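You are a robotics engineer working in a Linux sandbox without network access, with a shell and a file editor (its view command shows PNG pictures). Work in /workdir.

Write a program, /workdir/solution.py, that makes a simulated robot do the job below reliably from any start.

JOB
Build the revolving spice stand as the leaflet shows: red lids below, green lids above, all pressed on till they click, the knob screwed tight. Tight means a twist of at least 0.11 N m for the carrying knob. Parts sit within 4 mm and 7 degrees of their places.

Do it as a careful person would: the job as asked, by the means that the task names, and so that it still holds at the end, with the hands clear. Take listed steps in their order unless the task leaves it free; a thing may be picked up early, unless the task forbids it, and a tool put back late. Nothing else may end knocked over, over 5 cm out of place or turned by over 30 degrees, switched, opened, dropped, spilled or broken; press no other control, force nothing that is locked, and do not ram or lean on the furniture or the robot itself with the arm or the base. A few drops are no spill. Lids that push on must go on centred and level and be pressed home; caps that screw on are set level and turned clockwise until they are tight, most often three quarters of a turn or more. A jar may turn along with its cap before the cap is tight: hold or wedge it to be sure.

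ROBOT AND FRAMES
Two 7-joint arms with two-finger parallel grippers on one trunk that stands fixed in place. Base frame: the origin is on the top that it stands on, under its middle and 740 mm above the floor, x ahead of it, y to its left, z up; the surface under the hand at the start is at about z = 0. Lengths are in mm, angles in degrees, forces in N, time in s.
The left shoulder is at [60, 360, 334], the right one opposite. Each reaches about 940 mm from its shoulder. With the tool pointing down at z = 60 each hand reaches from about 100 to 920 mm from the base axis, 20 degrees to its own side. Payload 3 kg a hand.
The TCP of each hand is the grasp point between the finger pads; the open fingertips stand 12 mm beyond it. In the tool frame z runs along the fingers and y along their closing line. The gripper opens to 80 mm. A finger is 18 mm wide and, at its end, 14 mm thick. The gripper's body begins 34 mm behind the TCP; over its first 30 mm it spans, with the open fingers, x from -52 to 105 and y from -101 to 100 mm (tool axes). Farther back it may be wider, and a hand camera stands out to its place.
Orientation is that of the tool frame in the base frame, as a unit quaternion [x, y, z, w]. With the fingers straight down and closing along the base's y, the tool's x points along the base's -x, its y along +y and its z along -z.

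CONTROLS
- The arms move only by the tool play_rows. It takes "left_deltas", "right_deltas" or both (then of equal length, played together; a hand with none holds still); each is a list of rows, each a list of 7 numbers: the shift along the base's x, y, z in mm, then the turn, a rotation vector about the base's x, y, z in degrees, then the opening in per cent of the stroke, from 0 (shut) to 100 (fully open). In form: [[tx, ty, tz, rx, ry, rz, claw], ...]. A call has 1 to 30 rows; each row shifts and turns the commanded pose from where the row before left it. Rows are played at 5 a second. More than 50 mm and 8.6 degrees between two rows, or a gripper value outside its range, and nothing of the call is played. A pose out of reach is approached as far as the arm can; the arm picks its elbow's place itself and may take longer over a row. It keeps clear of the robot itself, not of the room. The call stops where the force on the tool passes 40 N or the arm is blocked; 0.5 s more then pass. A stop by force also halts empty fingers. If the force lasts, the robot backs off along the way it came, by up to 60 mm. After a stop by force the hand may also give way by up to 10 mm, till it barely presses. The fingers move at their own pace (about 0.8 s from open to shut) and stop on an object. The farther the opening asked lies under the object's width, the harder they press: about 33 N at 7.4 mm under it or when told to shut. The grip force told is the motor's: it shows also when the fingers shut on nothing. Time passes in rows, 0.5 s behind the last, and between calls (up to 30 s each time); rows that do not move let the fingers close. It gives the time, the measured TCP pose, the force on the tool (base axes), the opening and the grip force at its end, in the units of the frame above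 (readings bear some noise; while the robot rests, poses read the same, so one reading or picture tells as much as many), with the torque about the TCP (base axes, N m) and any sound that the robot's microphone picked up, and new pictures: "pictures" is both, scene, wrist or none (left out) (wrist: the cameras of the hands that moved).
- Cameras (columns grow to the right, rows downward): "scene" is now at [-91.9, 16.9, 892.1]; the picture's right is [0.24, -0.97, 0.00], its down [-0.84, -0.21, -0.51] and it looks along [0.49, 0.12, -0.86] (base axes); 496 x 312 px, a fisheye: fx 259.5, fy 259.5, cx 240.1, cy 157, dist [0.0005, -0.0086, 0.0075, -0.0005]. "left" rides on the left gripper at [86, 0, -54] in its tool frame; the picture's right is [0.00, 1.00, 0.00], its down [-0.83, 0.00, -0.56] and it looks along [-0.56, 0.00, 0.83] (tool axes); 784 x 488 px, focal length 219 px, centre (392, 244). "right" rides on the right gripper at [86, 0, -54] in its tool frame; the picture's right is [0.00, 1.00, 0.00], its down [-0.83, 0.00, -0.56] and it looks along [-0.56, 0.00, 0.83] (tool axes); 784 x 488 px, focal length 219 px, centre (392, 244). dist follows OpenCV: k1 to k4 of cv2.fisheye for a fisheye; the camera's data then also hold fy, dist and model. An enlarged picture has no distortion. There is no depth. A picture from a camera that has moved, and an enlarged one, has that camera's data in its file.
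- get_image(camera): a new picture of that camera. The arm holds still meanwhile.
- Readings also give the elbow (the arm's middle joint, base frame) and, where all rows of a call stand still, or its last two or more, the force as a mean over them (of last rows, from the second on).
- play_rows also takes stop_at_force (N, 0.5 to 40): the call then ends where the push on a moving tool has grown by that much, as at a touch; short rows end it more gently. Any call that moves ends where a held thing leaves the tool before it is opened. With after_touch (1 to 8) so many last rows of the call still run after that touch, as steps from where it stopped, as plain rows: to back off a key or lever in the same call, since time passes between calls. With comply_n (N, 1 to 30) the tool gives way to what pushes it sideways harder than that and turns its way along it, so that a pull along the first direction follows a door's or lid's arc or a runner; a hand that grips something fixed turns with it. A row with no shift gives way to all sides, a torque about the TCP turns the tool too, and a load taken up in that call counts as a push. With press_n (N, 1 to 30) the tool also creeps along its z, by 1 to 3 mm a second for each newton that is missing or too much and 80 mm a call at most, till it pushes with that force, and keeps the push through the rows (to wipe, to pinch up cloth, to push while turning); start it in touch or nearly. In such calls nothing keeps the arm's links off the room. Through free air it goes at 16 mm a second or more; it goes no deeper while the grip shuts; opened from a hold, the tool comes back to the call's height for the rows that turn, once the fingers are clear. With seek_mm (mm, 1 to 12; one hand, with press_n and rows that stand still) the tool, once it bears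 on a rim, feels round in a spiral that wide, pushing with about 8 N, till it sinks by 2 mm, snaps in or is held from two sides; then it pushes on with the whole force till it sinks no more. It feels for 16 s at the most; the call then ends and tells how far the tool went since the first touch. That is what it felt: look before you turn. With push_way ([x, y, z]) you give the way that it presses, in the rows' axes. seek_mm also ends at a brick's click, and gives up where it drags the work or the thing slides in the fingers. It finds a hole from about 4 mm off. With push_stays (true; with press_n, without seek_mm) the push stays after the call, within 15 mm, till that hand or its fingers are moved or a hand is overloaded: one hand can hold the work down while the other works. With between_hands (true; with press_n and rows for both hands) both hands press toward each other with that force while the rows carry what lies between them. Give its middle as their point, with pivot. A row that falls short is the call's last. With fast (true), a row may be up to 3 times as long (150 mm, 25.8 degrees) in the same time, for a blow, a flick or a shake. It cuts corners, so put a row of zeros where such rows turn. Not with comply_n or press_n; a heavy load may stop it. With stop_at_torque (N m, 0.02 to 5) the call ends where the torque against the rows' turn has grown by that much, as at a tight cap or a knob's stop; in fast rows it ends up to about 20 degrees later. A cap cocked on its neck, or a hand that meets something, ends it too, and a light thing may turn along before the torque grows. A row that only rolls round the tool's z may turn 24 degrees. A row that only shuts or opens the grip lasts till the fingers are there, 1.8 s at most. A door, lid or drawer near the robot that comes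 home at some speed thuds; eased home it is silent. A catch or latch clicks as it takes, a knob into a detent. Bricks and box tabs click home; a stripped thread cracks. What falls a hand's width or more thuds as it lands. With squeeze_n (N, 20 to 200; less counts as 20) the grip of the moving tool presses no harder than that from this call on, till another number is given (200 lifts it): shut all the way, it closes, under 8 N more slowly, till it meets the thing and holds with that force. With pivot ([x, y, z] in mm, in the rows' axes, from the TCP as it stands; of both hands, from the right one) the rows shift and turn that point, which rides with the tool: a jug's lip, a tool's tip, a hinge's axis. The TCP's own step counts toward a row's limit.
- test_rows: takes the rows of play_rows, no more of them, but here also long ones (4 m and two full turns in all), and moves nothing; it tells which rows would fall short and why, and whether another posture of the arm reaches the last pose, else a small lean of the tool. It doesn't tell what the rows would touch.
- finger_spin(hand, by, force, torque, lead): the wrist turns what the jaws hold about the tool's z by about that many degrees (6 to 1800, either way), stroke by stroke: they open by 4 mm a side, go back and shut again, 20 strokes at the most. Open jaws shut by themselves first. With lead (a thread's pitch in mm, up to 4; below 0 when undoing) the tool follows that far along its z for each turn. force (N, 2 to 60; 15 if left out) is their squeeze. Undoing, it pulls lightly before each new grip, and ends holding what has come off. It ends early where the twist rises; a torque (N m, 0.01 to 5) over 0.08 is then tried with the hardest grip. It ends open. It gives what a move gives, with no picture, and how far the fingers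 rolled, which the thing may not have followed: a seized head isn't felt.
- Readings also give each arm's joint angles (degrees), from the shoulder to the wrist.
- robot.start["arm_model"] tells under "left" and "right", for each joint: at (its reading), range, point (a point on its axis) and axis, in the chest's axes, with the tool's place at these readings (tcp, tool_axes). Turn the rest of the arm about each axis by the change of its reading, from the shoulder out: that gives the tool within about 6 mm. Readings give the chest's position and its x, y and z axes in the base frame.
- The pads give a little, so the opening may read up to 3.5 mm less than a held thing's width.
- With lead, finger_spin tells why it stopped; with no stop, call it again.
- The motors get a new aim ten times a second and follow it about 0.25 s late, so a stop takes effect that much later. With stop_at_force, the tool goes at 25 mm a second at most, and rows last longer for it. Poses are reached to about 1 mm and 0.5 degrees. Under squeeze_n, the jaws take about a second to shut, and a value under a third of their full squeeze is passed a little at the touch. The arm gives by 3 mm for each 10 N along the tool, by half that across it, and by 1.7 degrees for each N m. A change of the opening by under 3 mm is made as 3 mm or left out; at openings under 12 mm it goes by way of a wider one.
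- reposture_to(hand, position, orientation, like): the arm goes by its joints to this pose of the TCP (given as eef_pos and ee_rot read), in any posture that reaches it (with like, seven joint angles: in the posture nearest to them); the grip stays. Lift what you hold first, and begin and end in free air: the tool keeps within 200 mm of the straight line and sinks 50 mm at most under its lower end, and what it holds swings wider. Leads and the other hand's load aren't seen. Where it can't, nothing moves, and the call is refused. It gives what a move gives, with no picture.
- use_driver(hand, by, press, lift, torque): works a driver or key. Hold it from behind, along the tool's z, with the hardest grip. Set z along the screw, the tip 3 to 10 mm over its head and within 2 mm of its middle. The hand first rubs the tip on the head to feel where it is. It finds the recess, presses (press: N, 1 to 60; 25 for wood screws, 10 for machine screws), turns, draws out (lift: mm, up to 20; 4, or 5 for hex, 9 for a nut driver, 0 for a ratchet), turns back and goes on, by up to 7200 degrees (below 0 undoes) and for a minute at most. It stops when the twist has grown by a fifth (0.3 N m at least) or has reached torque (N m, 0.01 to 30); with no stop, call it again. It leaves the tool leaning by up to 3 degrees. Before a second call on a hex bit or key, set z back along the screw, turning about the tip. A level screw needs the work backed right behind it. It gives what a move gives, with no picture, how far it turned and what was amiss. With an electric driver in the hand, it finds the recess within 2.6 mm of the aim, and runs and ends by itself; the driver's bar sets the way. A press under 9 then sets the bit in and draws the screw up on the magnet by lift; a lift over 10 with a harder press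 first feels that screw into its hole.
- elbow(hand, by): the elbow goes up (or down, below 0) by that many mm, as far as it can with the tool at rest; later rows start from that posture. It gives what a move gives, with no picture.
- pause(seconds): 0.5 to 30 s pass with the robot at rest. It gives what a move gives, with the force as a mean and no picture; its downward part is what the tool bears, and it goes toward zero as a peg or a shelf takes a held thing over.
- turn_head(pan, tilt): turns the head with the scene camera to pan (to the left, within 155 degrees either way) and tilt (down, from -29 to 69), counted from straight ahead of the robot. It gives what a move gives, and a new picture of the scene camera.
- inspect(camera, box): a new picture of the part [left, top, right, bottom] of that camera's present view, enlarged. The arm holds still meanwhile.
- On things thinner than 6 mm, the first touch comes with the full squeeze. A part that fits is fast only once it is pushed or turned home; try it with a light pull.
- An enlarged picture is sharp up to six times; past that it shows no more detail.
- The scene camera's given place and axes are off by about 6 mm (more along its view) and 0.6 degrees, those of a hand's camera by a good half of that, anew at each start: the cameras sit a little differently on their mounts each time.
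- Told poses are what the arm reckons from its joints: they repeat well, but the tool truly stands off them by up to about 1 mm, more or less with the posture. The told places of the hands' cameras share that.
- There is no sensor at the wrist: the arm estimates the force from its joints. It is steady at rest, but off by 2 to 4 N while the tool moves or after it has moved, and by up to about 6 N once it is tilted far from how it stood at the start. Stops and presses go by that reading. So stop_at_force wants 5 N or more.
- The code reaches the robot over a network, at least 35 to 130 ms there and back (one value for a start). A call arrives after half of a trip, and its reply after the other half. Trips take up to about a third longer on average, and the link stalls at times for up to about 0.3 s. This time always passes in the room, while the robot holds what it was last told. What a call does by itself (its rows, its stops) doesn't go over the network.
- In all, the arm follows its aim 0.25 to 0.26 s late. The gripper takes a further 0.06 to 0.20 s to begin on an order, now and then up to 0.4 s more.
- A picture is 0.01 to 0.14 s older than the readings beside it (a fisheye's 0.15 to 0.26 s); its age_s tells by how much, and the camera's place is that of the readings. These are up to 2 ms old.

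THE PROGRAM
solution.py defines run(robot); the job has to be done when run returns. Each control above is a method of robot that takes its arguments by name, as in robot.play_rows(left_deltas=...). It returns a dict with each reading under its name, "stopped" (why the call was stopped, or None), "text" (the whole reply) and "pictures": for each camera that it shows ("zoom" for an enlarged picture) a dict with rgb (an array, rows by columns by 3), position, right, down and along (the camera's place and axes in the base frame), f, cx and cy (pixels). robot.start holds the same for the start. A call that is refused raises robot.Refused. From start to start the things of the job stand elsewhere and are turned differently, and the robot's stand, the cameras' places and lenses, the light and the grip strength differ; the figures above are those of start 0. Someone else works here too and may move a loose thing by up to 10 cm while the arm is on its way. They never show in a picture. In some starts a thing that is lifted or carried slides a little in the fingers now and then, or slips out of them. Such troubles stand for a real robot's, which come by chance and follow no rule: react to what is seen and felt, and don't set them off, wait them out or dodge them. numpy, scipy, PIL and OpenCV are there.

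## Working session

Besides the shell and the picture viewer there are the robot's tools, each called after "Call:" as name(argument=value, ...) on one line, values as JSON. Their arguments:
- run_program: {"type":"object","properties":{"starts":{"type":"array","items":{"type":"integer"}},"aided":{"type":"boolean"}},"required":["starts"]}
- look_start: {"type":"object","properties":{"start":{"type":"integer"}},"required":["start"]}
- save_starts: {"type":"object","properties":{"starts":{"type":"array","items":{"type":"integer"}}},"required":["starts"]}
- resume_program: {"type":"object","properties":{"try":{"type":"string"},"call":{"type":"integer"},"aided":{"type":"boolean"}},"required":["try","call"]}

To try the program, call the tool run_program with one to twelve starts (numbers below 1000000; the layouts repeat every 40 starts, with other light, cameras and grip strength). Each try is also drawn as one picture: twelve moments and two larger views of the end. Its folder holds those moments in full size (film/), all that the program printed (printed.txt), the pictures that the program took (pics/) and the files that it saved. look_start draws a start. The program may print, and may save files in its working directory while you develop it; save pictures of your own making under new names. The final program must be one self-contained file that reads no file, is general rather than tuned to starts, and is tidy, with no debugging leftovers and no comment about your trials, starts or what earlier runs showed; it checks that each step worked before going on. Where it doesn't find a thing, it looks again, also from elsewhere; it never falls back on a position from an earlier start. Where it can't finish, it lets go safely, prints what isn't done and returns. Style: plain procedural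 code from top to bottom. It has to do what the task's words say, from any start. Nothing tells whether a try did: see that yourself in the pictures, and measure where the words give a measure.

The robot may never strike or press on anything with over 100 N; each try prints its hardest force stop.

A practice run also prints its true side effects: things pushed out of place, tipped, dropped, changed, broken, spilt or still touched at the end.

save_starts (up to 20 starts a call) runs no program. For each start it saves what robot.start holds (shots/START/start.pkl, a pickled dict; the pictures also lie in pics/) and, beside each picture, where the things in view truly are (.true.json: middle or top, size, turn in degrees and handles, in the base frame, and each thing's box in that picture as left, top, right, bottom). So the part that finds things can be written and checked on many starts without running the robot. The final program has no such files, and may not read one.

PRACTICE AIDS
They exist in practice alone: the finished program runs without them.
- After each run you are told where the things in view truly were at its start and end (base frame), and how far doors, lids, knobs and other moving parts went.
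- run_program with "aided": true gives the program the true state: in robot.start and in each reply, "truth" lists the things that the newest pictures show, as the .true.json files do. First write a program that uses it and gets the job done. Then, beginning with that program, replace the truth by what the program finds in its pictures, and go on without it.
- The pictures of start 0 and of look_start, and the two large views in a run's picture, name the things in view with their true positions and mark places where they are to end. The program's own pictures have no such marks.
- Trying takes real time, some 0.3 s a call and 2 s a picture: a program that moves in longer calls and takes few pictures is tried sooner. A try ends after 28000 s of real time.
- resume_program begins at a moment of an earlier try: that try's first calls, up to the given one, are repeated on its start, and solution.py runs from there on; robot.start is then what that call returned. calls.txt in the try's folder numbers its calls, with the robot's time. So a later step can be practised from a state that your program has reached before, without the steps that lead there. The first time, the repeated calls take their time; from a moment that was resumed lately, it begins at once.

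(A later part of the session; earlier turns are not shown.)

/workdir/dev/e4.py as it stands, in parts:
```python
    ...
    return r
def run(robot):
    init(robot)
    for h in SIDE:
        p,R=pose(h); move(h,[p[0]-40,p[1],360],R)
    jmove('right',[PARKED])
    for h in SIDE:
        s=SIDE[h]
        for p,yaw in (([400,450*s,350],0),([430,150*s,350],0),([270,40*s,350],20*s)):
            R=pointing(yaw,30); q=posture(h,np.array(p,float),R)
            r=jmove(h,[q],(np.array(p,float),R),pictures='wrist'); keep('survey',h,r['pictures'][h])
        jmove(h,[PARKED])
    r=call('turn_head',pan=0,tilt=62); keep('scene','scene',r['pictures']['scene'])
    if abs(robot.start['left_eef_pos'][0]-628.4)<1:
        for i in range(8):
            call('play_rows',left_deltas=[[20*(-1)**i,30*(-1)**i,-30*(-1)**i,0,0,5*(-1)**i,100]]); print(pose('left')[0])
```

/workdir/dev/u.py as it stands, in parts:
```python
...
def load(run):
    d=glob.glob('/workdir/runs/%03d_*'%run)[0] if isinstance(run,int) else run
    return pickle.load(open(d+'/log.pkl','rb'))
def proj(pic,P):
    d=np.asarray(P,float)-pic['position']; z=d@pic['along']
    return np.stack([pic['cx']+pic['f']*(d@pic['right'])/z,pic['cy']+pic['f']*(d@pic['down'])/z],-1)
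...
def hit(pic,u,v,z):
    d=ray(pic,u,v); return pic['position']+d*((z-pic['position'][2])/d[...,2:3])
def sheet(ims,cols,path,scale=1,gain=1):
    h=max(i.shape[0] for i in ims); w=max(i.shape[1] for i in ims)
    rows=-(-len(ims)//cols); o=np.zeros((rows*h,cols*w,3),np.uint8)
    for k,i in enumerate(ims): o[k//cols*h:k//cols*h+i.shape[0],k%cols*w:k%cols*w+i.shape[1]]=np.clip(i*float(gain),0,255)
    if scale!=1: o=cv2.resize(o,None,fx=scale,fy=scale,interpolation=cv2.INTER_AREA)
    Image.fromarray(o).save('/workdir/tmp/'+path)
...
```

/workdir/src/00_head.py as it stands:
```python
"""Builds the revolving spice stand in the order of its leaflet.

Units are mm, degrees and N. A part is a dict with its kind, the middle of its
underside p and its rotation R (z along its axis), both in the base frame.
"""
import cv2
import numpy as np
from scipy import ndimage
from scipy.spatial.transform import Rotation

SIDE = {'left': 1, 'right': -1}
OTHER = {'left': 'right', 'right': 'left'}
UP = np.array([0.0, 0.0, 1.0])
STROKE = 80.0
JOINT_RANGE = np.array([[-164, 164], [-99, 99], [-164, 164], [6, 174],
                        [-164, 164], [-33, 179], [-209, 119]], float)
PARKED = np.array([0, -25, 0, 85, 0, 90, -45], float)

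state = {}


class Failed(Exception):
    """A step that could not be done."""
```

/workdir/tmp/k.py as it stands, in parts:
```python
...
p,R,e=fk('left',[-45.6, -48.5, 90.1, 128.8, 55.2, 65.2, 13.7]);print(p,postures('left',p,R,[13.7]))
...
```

```bash
cd /workdir; ls runs; cat runs/007*/printed.txt; python3 -c "
import sys; sys.path.insert(0,'dev')
from u import *
L=load(7)
sheet([e['pic']['rgb'][::-1,::-1] for e in L[:6]],2,'a.png')
"
```

```text
002_start1
003_start1
004_start1
005_start1
006_start1
007_start0
007_start2
move left [588.4 226.2 360. ] err [-0.7 -0.1 -0.8] 0.16 F [1.0, 0.4, -2.0] J [9.3, -1.7, 4.9, 116.5, 0.1, 65.2, 14.2] 
move right [ 526.1 -250.6  360. ] err [-0.7 -0.6  0.2] 0.11 F [0.7, -0.9, 0.1] J [6.6, -13.3, 6.2, 129.1, 1.5, 64.1, 12.0] 
right 10 err [ 1.06  0.3  -0.14] 0.16 dq [ 9.  0. -5. -0. -4.  0.  3.] 
left 7 err [ 0.9 -0.6  0. ] 0.33 dq [ 9. -0. -8. -0. -1.  0.  1.] 
left 8 err [ 0.3  0.8 -0.2] 0.4 dq [-11.  -0.  10.  -0.   1.   0.  -1.] 
left 5 err [-0.8 -0.3 -0.4] 0.19 dq [-22.  -1.  20.  -1.   6.   4.  -6.] 
left 15 err [-0.34  1.1   0.66] 0.38 dq [14. -0. -8. -1. -6.  1.  4.] 
right 11 err [ 0.3 -0.4 -0.3] 0.27 dq [ 8.  0. -8. -0. -1.  0.  1.] 
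right 8 err [-0.6 -0.6  1.4] 0.19 dq [-11.  -0.  11.  -0.   1.   0.  -1.] 
right 5 err [-0.1 -0.4 -0.7] 0.37 dq [-23.  -2.  21.  -1.   7.   4.  -7.] 
right 15 err [0.66 1.3  0.56] 0.31 dq [13.  0. -7. -1. -6.  1.  4.] 
[492.3 390.1 753.9]
[472.3 359.3 783.6]
[492.2 390.5 753.7]
[472.7 359.8 783.3]
[491.8 390.2 754. ]
[472.9 360.1 783.4]
[492.  390.7 753.6]
[471.8 359.7 783.9]
move left [498.6 203.4 360. ] err [-0.6 -0.3 -0.4] 0.23 F [-0.4, -1.5, 0.8] J [14.1, -15.5, 5.2, 131.4, 1.5, 63.9, 18.5] 
move right [ 427.1 -257.6  360. ] err [-0.7 -0.5  0.5] 0.23 F [2.4, -0.6, -0.7] J [6.6, -31.4, 7.9, 145.0, 4.5, 66.1, 11.6] 
right 11 err [ 0.56  0.7  -0.64] 0.12 dq [11. -0. -6.  0. -5.  0.  3.] 
left 7 err [-0.5  0.3  0.2] 0.15 dq [ 12.  -0. -11.   0.  -2.   0.   2.] 
left 8 err [0.3 0.4 0.3] 0.43 dq [-8.  0.  8. -0.  0.  0. -1.] 
left 5 err [ 1.  -1.2  0. ] 0.16 dq [-20.  -1.  18.  -1.   6.   3.  -6.] 
left 15 err [-0.04  0.9   0.76] 0.36 dq [16. -0. -9. -0. -7.  1.  5.] 
right 11 err [-0.4  0.3  0.5] 0.23 dq [10. -0. -9. -0. -1.  0.  2.] 
right 8 err [0.7 0.5 0.1] 0.23 dq [-10.   0.  10.  -0.   0.   0.  -1.] 
right 5 err [-0.7 -0.6 -0.5] 0.24 dq [-22.  -1.  19.  -1.   6.   4.  -6.] 
right 15 err [ 0.16 -0.5   0.16] 0.39 dq [14. -0. -8. -0. -6.  1.  4.] 
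```

View /workdir/tmp/a.png

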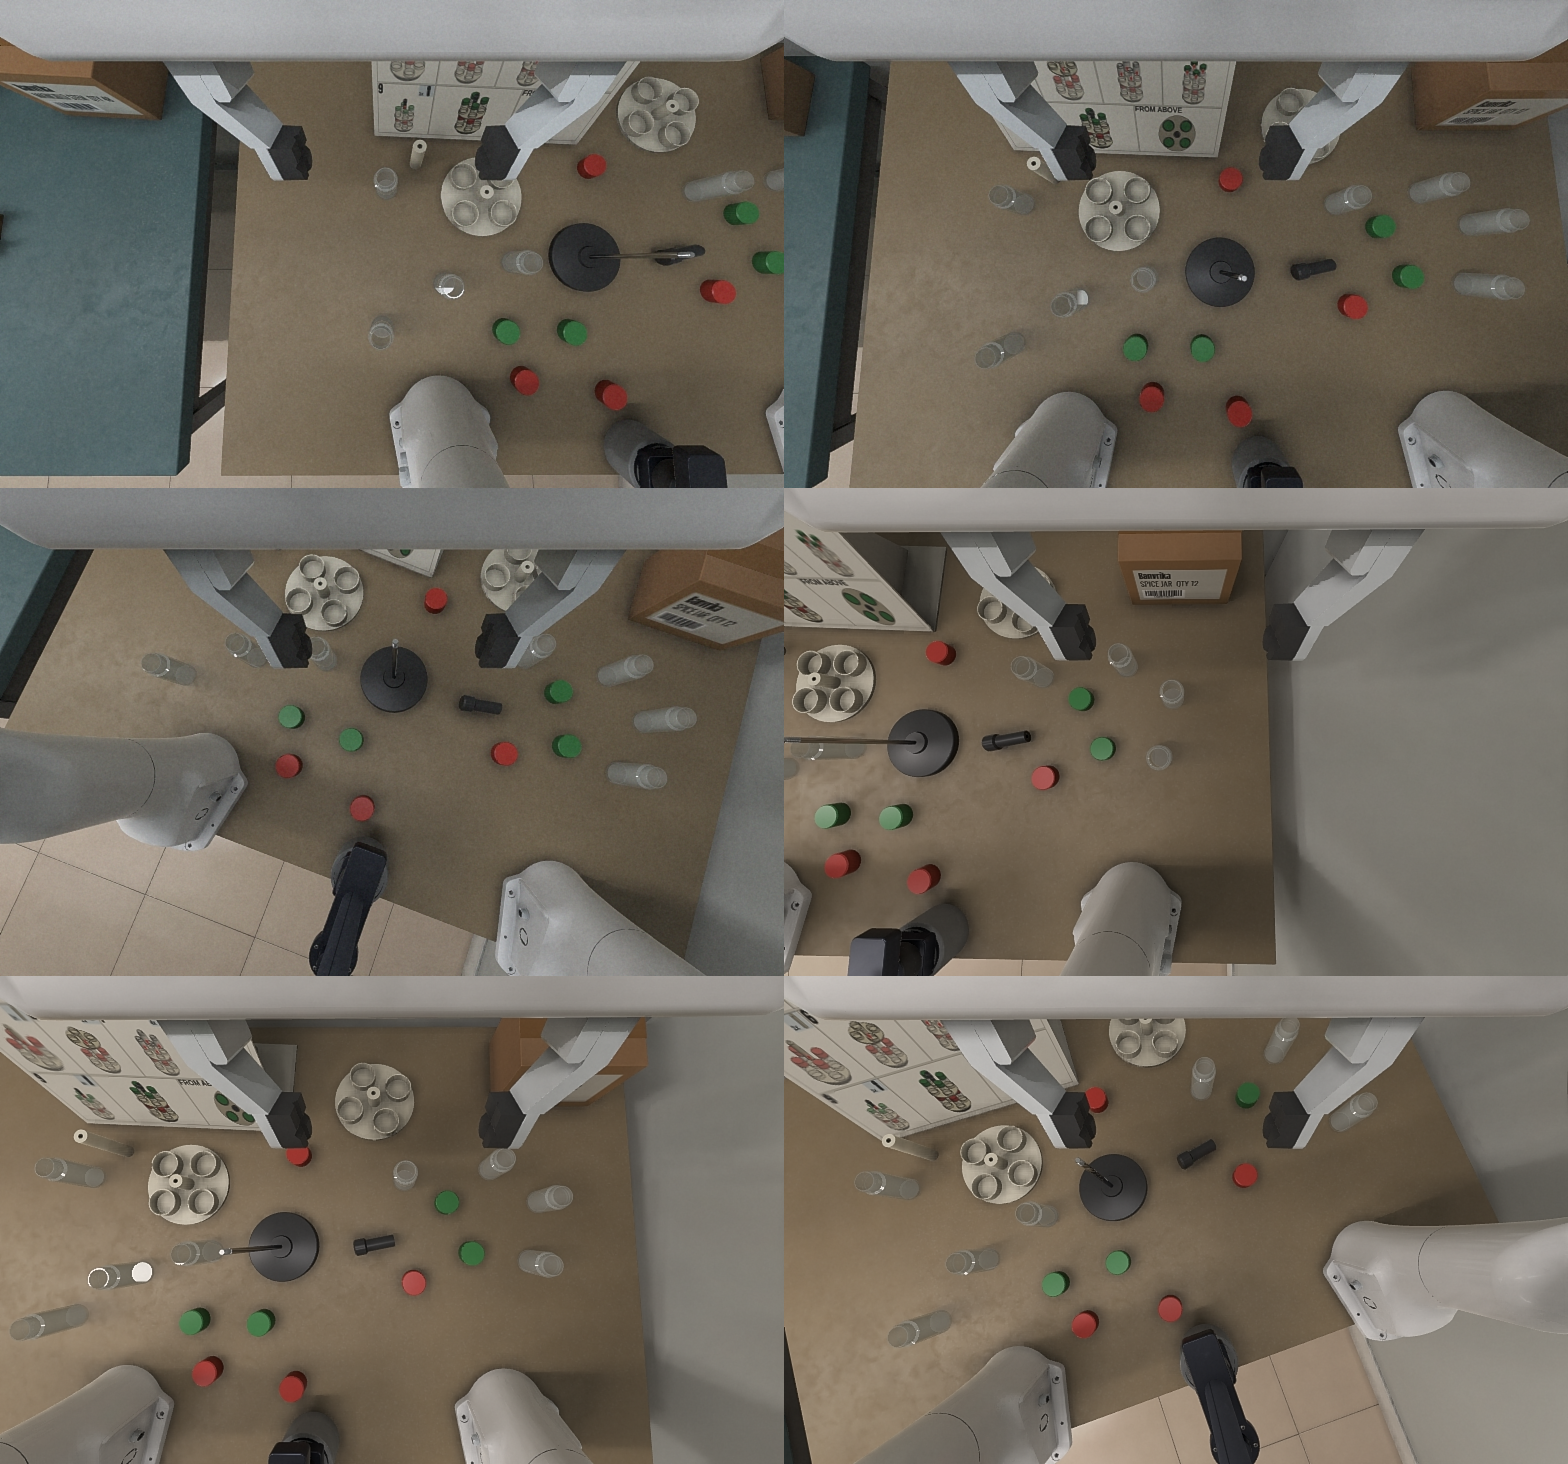

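```bash
cd /workdir; python3 - <<'E'
s=open('dev/e4.py').read()
s=s.replace("(([400,450*s,350],0),([430,150*s,350],0),([270,40*s,350],20*s))","(([330,450*s,370],0),([570,400*s,370],0),([590,90*s,370],0),([300,70*s,370],0))")
s=s[:s.index("    if abs(robot.start")]
s=s.replace("def run(robot):","def run(robot):\n    global print\n    print=lambda *a:None")
open('dev/e4.py','w').write(s)
E
cat dev/lib0.py src/00_head.py src/10_geometry.py dev/e4.py > solution.py
```

```text
(no output)
```

Call:
run_program(starts=[0,5,6,10,11,13,16,18], aided=true)

```text
start 0: the program ran to its end; ended at 30 s after 14 calls; force stops 0; side effects: none; picture: runs/008_start0/film.png
truly, at the start (base frame, mm): spice stand foot middle [355.0, 66.0, 81.0], turned -66.0 degrees; jar carousel middle [489.0, 263.0, 15.0], turned -88.0 degrees; spice jar middle [515.0, 131.0, 34.0], turned 132.0 degrees; spice jar middle [495.0, 471.0, 34.0], turned -15.0 degrees; spice jar middle [347.0, 480.0, 34.0], turned -37.0 degrees; spice jar middle [542.0, 401.0, 34.0], turned -83.0 degrees; jar carousel middle [642.0, -35.0, 15.0], turned -114.0 degrees; spice jar middle [383.0, -358.0, 34.0], turned 92.0 degrees; spice jar middle [408.0, -486.0, 34.0], turned 41.0 degrees; spice jar middle [453.0, -314.0, 34.0], turned -92.0 degrees; spice jar middle [232.0, -266.0, 34.0], turned -19.0 degrees; spacer tube middle [390.0, 408.0, 35.0], turned 180.0 degrees; jar lid middle [308.0, -102.0, 9.0], turned -1.0 degrees; jar lid middle [211.0, -16.0, 9.0], turned -125.0 degrees; jar lid middle [237.0, 455.0, 9.0], turned -36.0 degrees; jar lid middle [477.0, -88.0, 9.0], turned -137.0 degrees
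truly, at the end (base frame, mm): spice stand foot middle [355.0, 66.0, 81.0], turned -66.0 degrees; jar carousel middle [489.0, 263.0, 15.0], turned -88.0 degrees; spice jar middle [515.0, 131.0, 34.0], turned 132.0 degrees; spice jar middle [495.0, 471.0, 34.0], turned -15.0 degrees; spice jar middle [347.0, 480.0, 34.0], turned -37.0 degrees; spice jar middle [542.0, 401.0, 34.0], turned -83.0 degrees; jar carousel middle [642.0, -35.0, 15.0], turned -114.0 degrees; spice jar middle [383.0, -358.0, 34.0], turned 92.0 degrees; spice jar middle [408.0, -486.0, 34.0], turned 41.0 degrees; spice jar middle [453.0, -314.0, 34.0], turned -92.0 degrees; spice jar middle [232.0, -266.0, 34.0], turned -19.0 degrees; spacer tube middle [390.0, 408.0, 35.0], turned 180.0 degrees; jar lid middle [308.0, -102.0, 9.0], turned -1.0 degrees; jar lid middle [211.0, -16.0, 9.0], turned -125.0 degrees; jar lid middle [237.0, 455.0, 9.0], turned -36.0 degrees; jar lid middle [477.0, -88.0, 9.0], turned -137.0 degrees

start 5: the program ran to its end; ended at 35 s after 14 calls; force stops 0; side effects: none; picture: runs/008_start5/film.png
truly, at the start (base frame, mm): spice stand foot middle [334.0, -131.0, 81.0], turned -77.0 degrees; jar carousel middle [423.0, 55.0, 15.0], turned -93.0 degrees; spice jar middle [288.0, -7.0, 34.0], turned -112.0 degrees; spice jar middle [264.0, 167.0, 34.0], turned 118.0 degrees; spice jar middle [429.0, 291.0, 34.0], turned -64.0 degrees; spice jar middle [226.0, 394.0, 34.0], turned 118.0 degrees; jar carousel middle [613.0, -219.0, 15.0], turned -96.0 degrees; spice jar middle [652.0, -382.0, 34.0], turned -122.0 degrees; spice jar middle [262.0, -298.0, 34.0], turned 56.0 degrees; spice jar middle [361.0, -387.0, 34.0], turned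 96.0 degrees; spacer tube middle [205.0, -166.0, 35.0], turned 65.0 degrees; jar lid middle [473.0, -175.0, 9.0], turned -157.0 degrees; jar lid middle [460.0, -495.0, 9.0], turned 124.0 degrees; jar lid middle [165.0, 243.0, 9.0], turned 172.0 degrees; jar lid middle [348.0, -462.0, 9.0], turned 134.0 degrees; jar lid middle [93.0, -208.0, 9.0], turned 68.0 degrees
truly, at the end (base frame, mm): spice stand foot middle [334.0, -131.0, 81.0], turned -77.0 degrees; jar carousel middle [423.0, 55.0, 15.0], turned -93.0 degrees; spice jar middle [288.0, -7.0, 34.0], turned -112.0 degrees; spice jar middle [264.0, 167.0, 34.0], turned 118.0 degrees; spice jar middle [429.0, 291.0, 34.0], turned -64.0 degrees; spice jar middle [226.0, 394.0, 34.0], turned 118.0 degrees; jar carousel middle [613.0, -219.0, 15.0], turned -96.0 degrees; spice jar middle [652.0, -382.0, 34.0], turned -122.0 degrees; spice jar middle [262.0, -298.0, 34.0], turned 56.0 degrees; spice jar middle [361.0, -387.0, 34.0], turned 96.0 degrees; spice jar middle [213.0, -381.0, 34.0], turned 26.0 degrees; spacer tube middle [205.0, -166.0, 35.0], turned 65.0 degrees; jar lid middle [473.0, -175.0, 9.0], turned -157.0 degrees; jar lid middle [460.0, -495.0, 9.0], turned 124.0 degrees; jar lid middle [165.0, 243.0, 9.0], turned 172.0 degrees; jar lid middle [348.0, -462.0, 9.0], turned 134.0 degrees

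start 6: the program ran to its end; ended at 35 s after 14 calls; force stops 0; side effects: none; picture: runs/008_start6/film.png
truly, at the start (base frame, mm): spice stand foot middle [409.0, -221.0, 81.0], turned -98.0 degrees; jar carousel middle [477.0, 94.0, 15.0], turned -94.0 degrees; spice jar middle [217.0, 284.0, 34.0], turned -163.0 degrees; spice jar middle [519.0, 388.0, 34.0], turned -18.0 degrees; spice jar middle [328.0, 130.0, 34.0], turned 40.0 degrees; spice jar middle [493.0, -79.0, 34.0], turned -11.0 degrees; jar carousel middle [666.0, -238.0, 15.0], turned -81.0 degrees; spice jar middle [419.0, -347.0, 34.0], turned 70.0 degrees; spice jar middle [317.0, -387.0, 34.0], turned -5.0 degrees; spice jar middle [315.0, -580.0, 34.0], turned 62.0 degrees; spice jar middle [414.0, -543.0, 34.0], turned 163.0 degrees; spacer tube middle [252.0, -334.0, 35.0], turned -118.0 degrees; jar lid middle [307.0, 36.0, 9.0], turned -4.0 degrees; jar lid middle [146.0, -43.0, 9.0], turned -164.0 degrees; jar lid middle [412.0, 368.0, 9.0], turned -54.0 degrees; jar lid middle [269.0, -228.0, 9.0], turned 136.0 degrees
truly, at the end (base frame, mm): spice stand foot middle [409.0, -221.0, 81.0], turned -98.0 degrees; jar carousel middle [477.0, 94.0, 15.0], turned -94.0 degrees; spice jar middle [217.0, 284.0, 34.0], turned -163.0 degrees; spice jar middle [519.0, 388.0, 34.0], turned -18.0 degrees; spice jar middle [328.0, 130.0, 34.0], turned 40.0 degrees; spice jar middle [493.0, -79.0, 34.0], turned -11.0 degrees; jar carousel middle [666.0, -238.0, 15.0], turned -81.0 degrees; spice jar middle [419.0, -347.0, 34.0], turned 70.0 degrees; spice jar middle [317.0, -387.0, 34.0], turned -5.0 degrees; spice jar middle [315.0, -580.0, 34.0], turned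 62.0 degrees; spice jar middle [414.0, -543.0, 34.0], turned 163.0 degrees; spacer tube middle [252.0, -334.0, 35.0], turned -118.0 degrees; jar lid middle [307.0, 36.0, 9.0], turned -4.0 degrees; jar lid middle [146.0, -43.0, 9.0], turned -164.0 degrees; jar lid middle [412.0, 368.0, 9.0], turned -54.0 degrees; jar lid middle [269.0, -228.0, 9.0], turned 136.0 degrees

start 10: the program ran to its end; ended at 33 s after 14 calls; force stops 0; side effects: none; picture: runs/008_start10/film.png
truly, at the start (base frame, mm): spice stand foot middle [376.0, -143.0, 81.0], turned -169.0 degrees; jar carousel middle [411.0, 58.0, 15.0], turned -88.0 degrees; spice jar middle [285.0, 188.0, 34.0], turned -156.0 degrees; spice jar middle [337.0, 312.0, 34.0], turned 74.0 degrees; spice jar middle [549.0, 271.0, 34.0], turned -72.0 degrees; spice jar middle [359.0, 207.0, 34.0], turned -56.0 degrees; jar carousel middle [657.0, -234.0, 15.0], turned -6.0 degrees; spice jar middle [509.0, -488.0, 34.0], turned 151.0 degrees; spice jar middle [351.0, -476.0, 34.0], turned 38.0 degrees; spice jar middle [542.0, -395.0, 34.0], turned -106.0 degrees; spice jar middle [511.0, -591.0, 34.0], turned 180.0 degrees; spacer tube middle [188.0, -193.0, 35.0], turned 147.0 degrees; jar lid middle [213.0, 304.0, 9.0], turned 174.0 degrees; jar lid middle [275.0, -4.0, 9.0], turned -132.0 degrees; jar lid middle [157.0, -128.0, 9.0], turned -104.0 degrees; jar lid middle [354.0, -562.0, 9.0], turned 143.0 degrees
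truly, at the end (base frame, mm): spice stand foot middle [376.0, -143.0, 81.0], turned -169.0 degrees; jar carousel middle [411.0, 58.0, 15.0], turned -88.0 degrees; spice jar middle [285.0, 188.0, 34.0], turned -156.0 degrees; spice jar middle [337.0, 312.0, 34.0], turned 74.0 degrees; spice jar middle [549.0, 271.0, 34.0], turned -72.0 degrees; spice jar middle [359.0, 207.0, 34.0], turned -56.0 degrees; jar carousel middle [657.0, -234.0, 15.0], turned -6.0 degrees; spice jar middle [509.0, -488.0, 34.0], turned 151.0 degrees; spice jar middle [351.0, -476.0, 34.0], turned 38.0 degrees; spice jar middle [542.0, -395.0, 34.0], turned -106.0 degrees; spice jar middle [511.0, -591.0, 34.0], turned 180.0 degrees; spacer tube middle [188.0, -193.0, 35.0], turned 147.0 degrees; jar lid middle [213.0, 304.0, 9.0], turned 174.0 degrees; jar lid middle [275.0, -4.0, 9.0], turned -132.0 degrees; jar lid middle [157.0, -128.0, 9.0], turned -104.0 degrees; jar lid middle [354.0, -562.0, 9.0], turned 143.0 degrees

start 11: the program ran to its end; ended at 33 s after 14 calls; force stops 0; side effects: none; picture: runs/008_start11/film.png
truly, at the start (base frame, mm): spice stand foot middle [386.0, -35.0, 81.0], turned -83.0 degrees; jar carousel middle [436.0, 173.0, 15.0], turned -102.0 degrees; spice jar middle [530.0, -120.0, 34.0], turned 155.0 degrees; spice jar middle [337.0, 418.0, 34.0], turned -70.0 degrees; spice jar middle [528.0, 443.0, 34.0], turned -101.0 degrees; spice jar middle [513.0, 350.0, 34.0], turned 175.0 degrees; jar carousel middle [510.0, -261.0, 15.0], turned -95.0 degrees; spice jar middle [268.0, -509.0, 34.0], turned -39.0 degrees; spice jar middle [363.0, -473.0, 34.0], turned -16.0 degrees; spice jar middle [583.0, -550.0,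 34.0], turned -28.0 degrees; spice jar middle [669.0, -375.0, 34.0], turned -27.0 degrees; spacer tube middle [541.0, 34.0, 35.0], turned -133.0 degrees; jar lid middle [217.0, 85.0, 9.0], turned -122.0 degrees; jar lid middle [201.0, -80.0, 9.0], turned 18.0 degrees; jar lid middle [249.0, 162.0, 9.0], turned -70.0 degrees; jar lid middle [227.0, -192.0, 9.0], turned -123.0 degrees
truly, at the end (base frame, mm): spice stand foot middle [386.0, -35.0, 81.0], turned -83.0 degrees; jar carousel middle [436.0, 173.0, 15.0], turned -102.0 degrees; spice jar middle [530.0, -120.0, 34.0], turned 155.0 degrees; spice jar middle [337.0, 418.0, 34.0], turned -70.0 degrees; spice jar middle [528.0, 443.0, 34.0], turned -101.0 degrees; spice jar middle [513.0, 350.0, 34.0], turned 175.0 degrees; jar carousel middle [510.0, -261.0, 15.0], turned -95.0 degrees; spice jar middle [268.0, -509.0, 34.0], turned -39.0 degrees; spice jar middle [363.0, -473.0, 34.0], turned -16.0 degrees; spice jar middle [583.0, -550.0, 34.0], turned -28.0 degrees; spice jar middle [669.0, -375.0, 34.0], turned -27.0 degrees; spacer tube middle [541.0, 34.0, 35.0], turned -133.0 degrees; jar lid middle [217.0, 85.0, 9.0], turned -122.0 degrees; jar lid middle [201.0, -80.0, 9.0], turned 18.0 degrees; jar lid middle [249.0, 162.0, 9.0], turned -70.0 degrees; jar lid middle [227.0, -192.0, 9.0], turned -123.0 degrees

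start 13: the program ran to its end; ended at 35 s after 14 calls; force stops 0; side effects: none; picture: runs/008_start13/film.png
truly, at the start (base frame, mm): spice stand foot middle [443.0, -240.0, 81.0], turned 85.0 degrees; jar carousel middle [457.0, -13.0, 15.0], turned -86.0 degrees; spice jar middle [410.0, 129.0, 34.0], turned -9.0 degrees; spice jar middle [530.0, 123.0, 34.0], turned 14.0 degrees; spice jar middle [339.0, 202.0, 34.0], turned -131.0 degrees; spice jar middle [389.0, 277.0, 34.0], turned -109.0 degrees; jar carousel middle [504.0, -414.0, 15.0], turned -89.0 degrees; spice jar middle [441.0, -563.0, 34.0], turned 77.0 degrees; spice jar middle [321.0, -568.0, 34.0], turned 119.0 degrees; spice jar middle [695.0, -447.0, 34.0], turned -18.0 degrees; spice jar middle [305.0, -465.0, 34.0], turned 105.0 degrees; spacer tube middle [146.0, -138.0, 35.0], turned 148.0 degrees; jar lid middle [304.0, -330.0, 9.0], turned 48.0 degrees; jar lid middle [571.0, -270.0, 9.0], turned 70.0 degrees; jar lid middle [153.0, 136.0, 9.0], turned -108.0 degrees; jar lid middle [202.0, -347.0, 9.0], turned 115.0 degrees
truly, at the end (base frame, mm): spice stand foot middle [443.0, -240.0, 81.0], turned 85.0 degrees; jar carousel middle [457.0, -13.0, 15.0], turned -86.0 degrees; spice jar middle [410.0, 129.0, 34.0], turned -9.0 degrees; spice jar middle [530.0, 123.0, 34.0], turned 14.0 degrees; spice jar middle [339.0, 202.0, 34.0], turned -131.0 degrees; spice jar middle [389.0, 277.0, 34.0], turned -109.0 degrees; jar carousel middle [504.0, -414.0, 15.0], turned -89.0 degrees; spice jar middle [441.0, -563.0, 34.0], turned 77.0 degrees; spice jar middle [321.0, -568.0, 34.0], turned 119.0 degrees; spice jar middle [695.0, -447.0, 34.0],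 turned -18.0 degrees; spice jar middle [305.0, -465.0, 34.0], turned 105.0 degrees; spacer tube middle [146.0, -138.0, 35.0], turned 148.0 degrees; jar lid middle [304.0, -330.0, 9.0], turned 48.0 degrees; jar lid middle [571.0, -270.0, 9.0], turned 70.0 degrees; jar lid middle [153.0, 136.0, 9.0], turned -108.0 degrees; jar lid middle [202.0, -347.0, 9.0], turned 115.0 degrees

start 16: the program ran to its end; ended at 34 s after 14 calls; force stops 0; side effects: none; picture: runs/008_start16/film.png
truly, at the start (base frame, mm): spice stand foot middle [385.0, -7.0, 81.0], turned -93.0 degrees; jar carousel middle [485.0, 260.0, 15.0], turned -90.0 degrees; spice jar middle [444.0, 424.0, 34.0], turned -151.0 degrees; spice jar middle [320.0, 521.0, 34.0], turned 95.0 degrees; spice jar middle [374.0, 429.0, 34.0], turned 177.0 degrees; spice jar middle [210.0, 426.0, 34.0], turned -146.0 degrees; jar carousel middle [638.0, -112.0, 15.0], turned 2.0 degrees; spice jar middle [495.0, -172.0, 34.0], turned 21.0 degrees; spice jar middle [452.0, -420.0, 34.0], turned 56.0 degrees; spice jar middle [366.0, -179.0, 34.0], turned 65.0 degrees; spice jar middle [309.0, -429.0, 34.0], turned -40.0 degrees; spacer tube middle [487.0, 126.0, 35.0], turned 12.0 degrees; jar lid middle [157.0, 128.0, 9.0], turned 109.0 degrees; jar lid middle [292.0, -285.0, 9.0], turned 136.0 degrees; jar lid middle [351.0, 235.0, 9.0], turned 128.0 degrees; jar lid middle [273.0, 169.0, 9.0], turned 89.0 degrees
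truly, at the end (base frame, mm): spice stand foot middle [385.0, -7.0, 81.0], turned -93.0 degrees; jar carousel middle [485.0, 260.0, 15.0], turned -90.0 degrees; spice jar middle [444.0, 424.0, 34.0], turned -151.0 degrees; spice jar middle [320.0, 521.0, 34.0], turned 95.0 degrees; spice jar middle [374.0, 429.0, 34.0], turned 177.0 degrees; spice jar middle [210.0, 426.0, 34.0], turned -146.0 degrees; jar carousel middle [638.0, -112.0, 15.0], turned 2.0 degrees; spice jar middle [495.0, -172.0, 34.0], turned 21.0 degrees; spice jar middle [452.0, -420.0, 34.0], turned 56.0 degrees; spice jar middle [366.0, -179.0, 34.0], turned 65.0 degrees; spice jar middle [309.0, -429.0, 34.0], turned -40.0 degrees; spacer tube middle [487.0, 126.0, 35.0], turned 12.0 degrees; jar lid middle [157.0, 128.0, 9.0], turned 109.0 degrees; jar lid middle [292.0, -285.0, 9.0], turned 136.0 degrees; jar lid middle [351.0, 235.0, 9.0], turned 128.0 degrees; jar lid middle [273.0, 169.0, 9.0], turned 89.0 degrees

start 18: the program ran to its end; ended at 33 s after 14 calls; force stops 0; side effects: none; picture: runs/008_start18/film.png
truly, at the start (base frame, mm): spice stand foot middle [375.0, -123.0, 81.0], turned -83.0 degrees; jar carousel middle [488.0, 70.0, 15.0], turned -95.0 degrees; spice jar middle [354.0, 85.0, 34.0], turned -172.0 degrees; spice jar middle [166.0, 212.0, 34.0], turned 84.0 degrees; spice jar middle [491.0, 327.0, 34.0], turned 158.0 degrees; spice jar middle [349.0, 338.0, 34.0], turned -82.0 degrees; jar carousel middle [592.0, -306.0, 15.0], turned -3.0 degrees; spice jar middle [353.0, -417.0, 34.0], turned 143.0 degrees; spice jar middle [321.0, -613.0, 34.0], turned -171.0 degrees; spice jar middle [535.0, -522.0, 34.0], turned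 132.0 degrees; spice jar middle [434.0, -466.0, 34.0], turned -170.0 degrees; spacer tube middle [462.0, -230.0, 35.0], turned -89.0 degrees; jar lid middle [233.0, -91.0, 9.0], turned -23.0 degrees; jar lid middle [523.0, -77.0, 9.0], turned -81.0 degrees; jar lid middle [433.0, 251.0, 9.0], turned -122.0 degrees; jar lid middle [424.0, -559.0, 9.0], turned -76.0 degrees
truly, at the end (base frame, mm): spice stand foot middle [375.0, -123.0, 81.0], turned -83.0 degrees; jar carousel middle [488.0, 70.0, 15.0], turned -95.0 degrees; spice jar middle [354.0, 85.0, 34.0], turned -172.0 degrees; spice jar middle [166.0, 212.0, 34.0], turned 84.0 degrees; spice jar middle [491.0, 327.0, 34.0], turned 158.0 degrees; spice jar middle [349.0, 338.0, 34.0], turned -82.0 degrees; jar carousel middle [592.0, -306.0, 15.0], turned -3.0 degrees; spice jar middle [353.0, -417.0, 34.0], turned 143.0 degrees; spice jar middle [321.0, -613.0, 34.0], turned -171.0 degrees; spice jar middle [535.0, -522.0, 34.0], turned 132.0 degrees; spice jar middle [434.0, -466.0, 34.0], turned -170.0 degrees; spacer tube middle [462.0, -230.0, 35.0], turned -89.0 degrees; jar lid middle [233.0, -91.0, 9.0], turned -23.0 degrees; jar lid middle [523.0, -77.0, 9.0], turned -81.0 degrees; jar lid middle [433.0, 251.0, 9.0], turned -122.0 degrees; jar lid middle [424.0, -559.0, 9.0], turned -76.0 degrees
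```

```bash
cd /workdir; cat > dev/v1.py <<'E'
import sys; sys.path.insert(0,'/workdir/dev')
from u import *
ims=[]
for s,k in ((13,5),(11,5),(10,1),(18,4)):
    L=load('/workdir/runs/008_start%d'%s); pic=L[k]['pic']
    g=np.log(cv2.GaussianBlur(pic['rgb'].astype(np.float32),(0,0),.8)+6)
    v,u=np.mgrid[:488,:784]; P=hit(pic,u+.5,v+.5,0); m=(P[...,0]>100)&(P[...,0]<580)&(abs(P[...,1])<520)&(v<300)
    g=g-np.median(g[m],0)
    a=g[...,0]-g[...,1]; b=g[...,2]-g[...,0]; l=g.mean(2)
    f=np.stack([128+a*500,128+l*100,128+b*350],-1)
    ims+=[pic['rgb'][::-1,::-1],np.clip(f,0,255)[::-1,::-1]]
sheet(ims,2,'a.png',scale=.8)
E
python3 dev/v1.py
```

```text
(no output)
```

View /workdir/tmp/a.png

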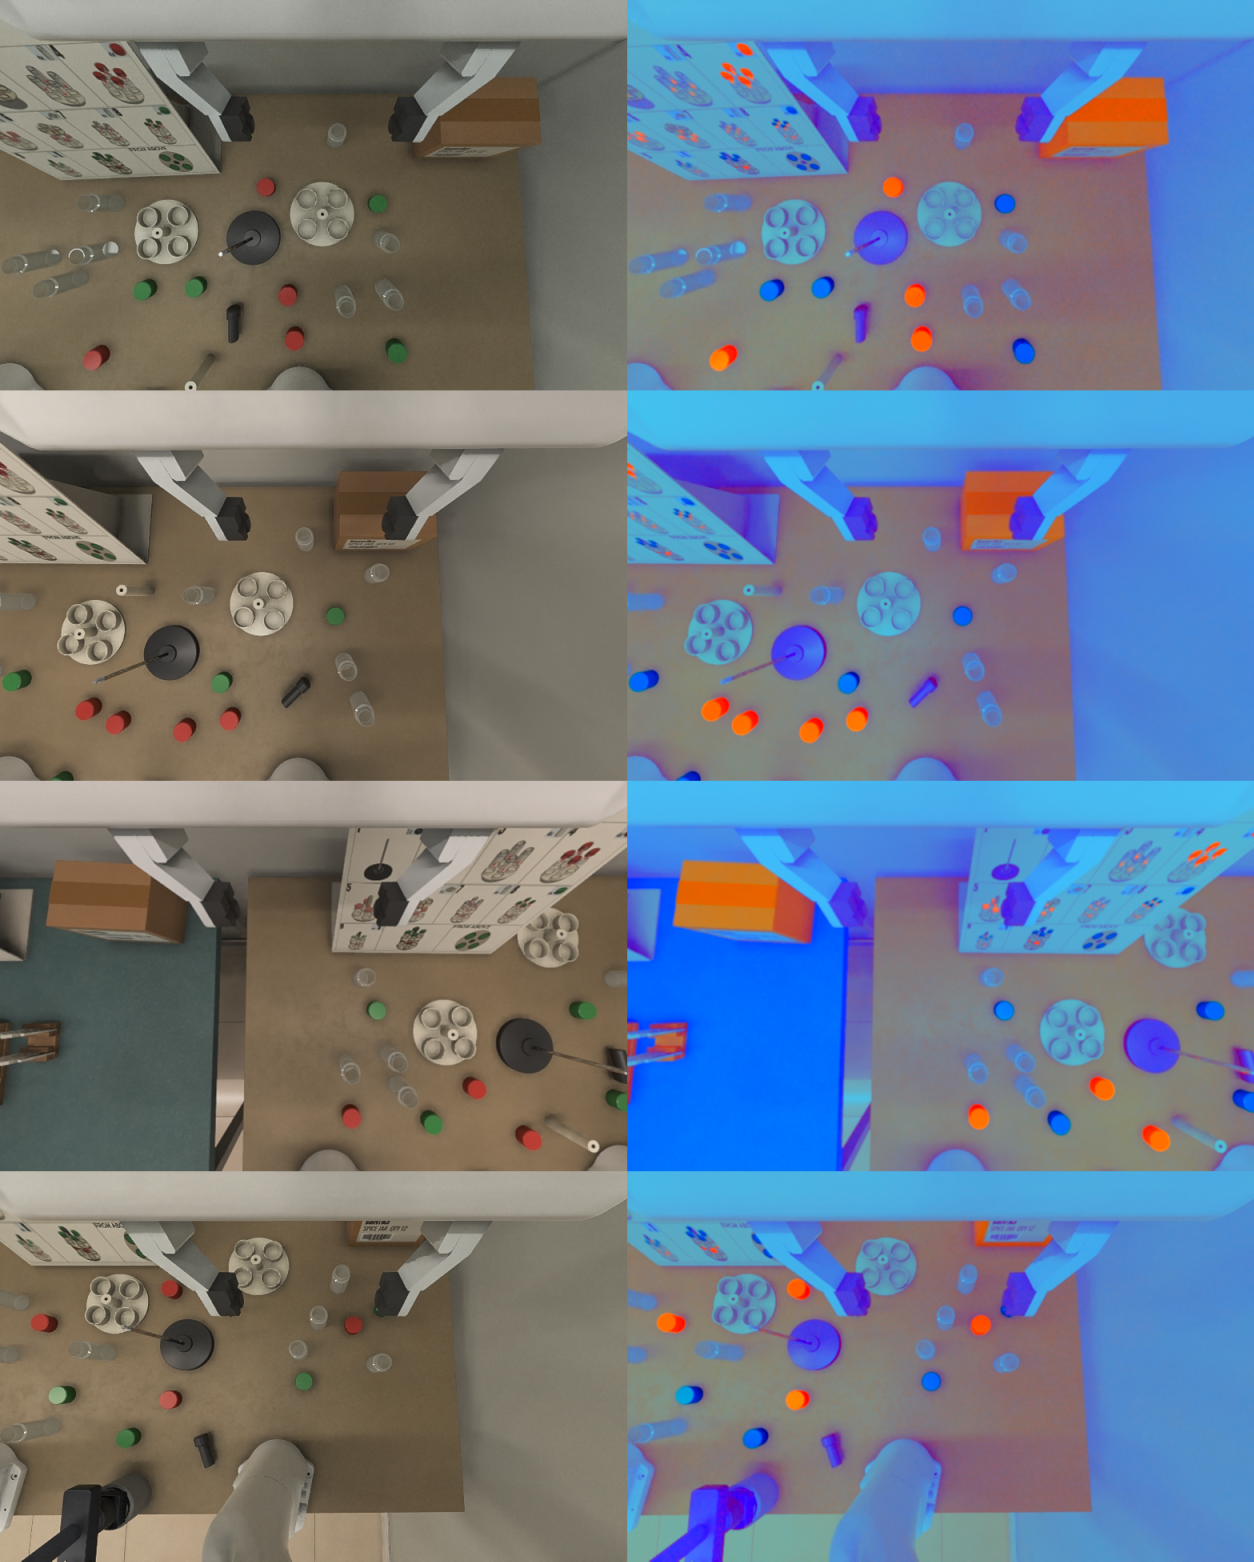

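```bash
cd /workdir; cat > dev/v2.py <<'E'
import sys,time,warnings; sys.path.insert(0,'/workdir/dev')
from u import *
warnings.simplefilter('ignore')
X,Y=np.meshgrid(np.arange(840,-40,-3.),np.arange(780,-780,-3.),indexing='ij')
def feats(pic):
    g=np.log(cv2.GaussianBlur(pic['rgb'].astype(np.float32),(0,0),.7)+6)
    v,u=np.mgrid[:488,:784]; P=hit(pic,u+.5,v+.5,0); m=(P[...,0]>150)&(P[...,0]<580)&(abs(P[...,1])<520)&(v<285)
    g=g-np.median(g[m],0)
    f=np.stack([g[...,0]-g[...,1],g.mean(2),g[...,2]-g[...,0]],-1)
    w=abs(u-392); f[(v>395)|((v>285)&(w>55+(v-285)*.3)&(w<135+(v-285)*1.1))]=np.nan
    return f
def ortho(pics,F,h):
    out=[]
    P=np.stack([X,Y,0*X+h],-1)
    for pic,f in zip(pics,F):
        uv=(proj(pic,P)-.5).astype(np.float32); o=cv2.remap(f,uv[...,0],uv[...,1],cv2.INTER_LINEAR,borderValue=(np.nan,)*3)
        d=P-pic['position']; o[np.hypot(d[...,0],d[...,1])>1.3*-d[...,2]]=np.nan; out.append(o)
    o=np.array(out); return np.nanmedian(o,0),(~np.isnan(o[...,0])).sum(0)
ims=[]
for s in (11,16,10):
    L=load('/workdir/runs/008_start%d'%s); pics=[e['pic'] for e in L[:8]]; F=[feats(p) for p in pics]
    for h in (5,35,70):
        t=time.time(); o,n=ortho(pics,F,h); ims.append(np.clip(np.nan_to_num(128+o*[500,100,350]),0,255))
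print(time.time()-t)
ims.append(np.repeat(n[...,None]*40,3,2))
sheet(ims,3,'a.png')
E
python3 dev/v2.py
```

```text
0.27562642097473145
```

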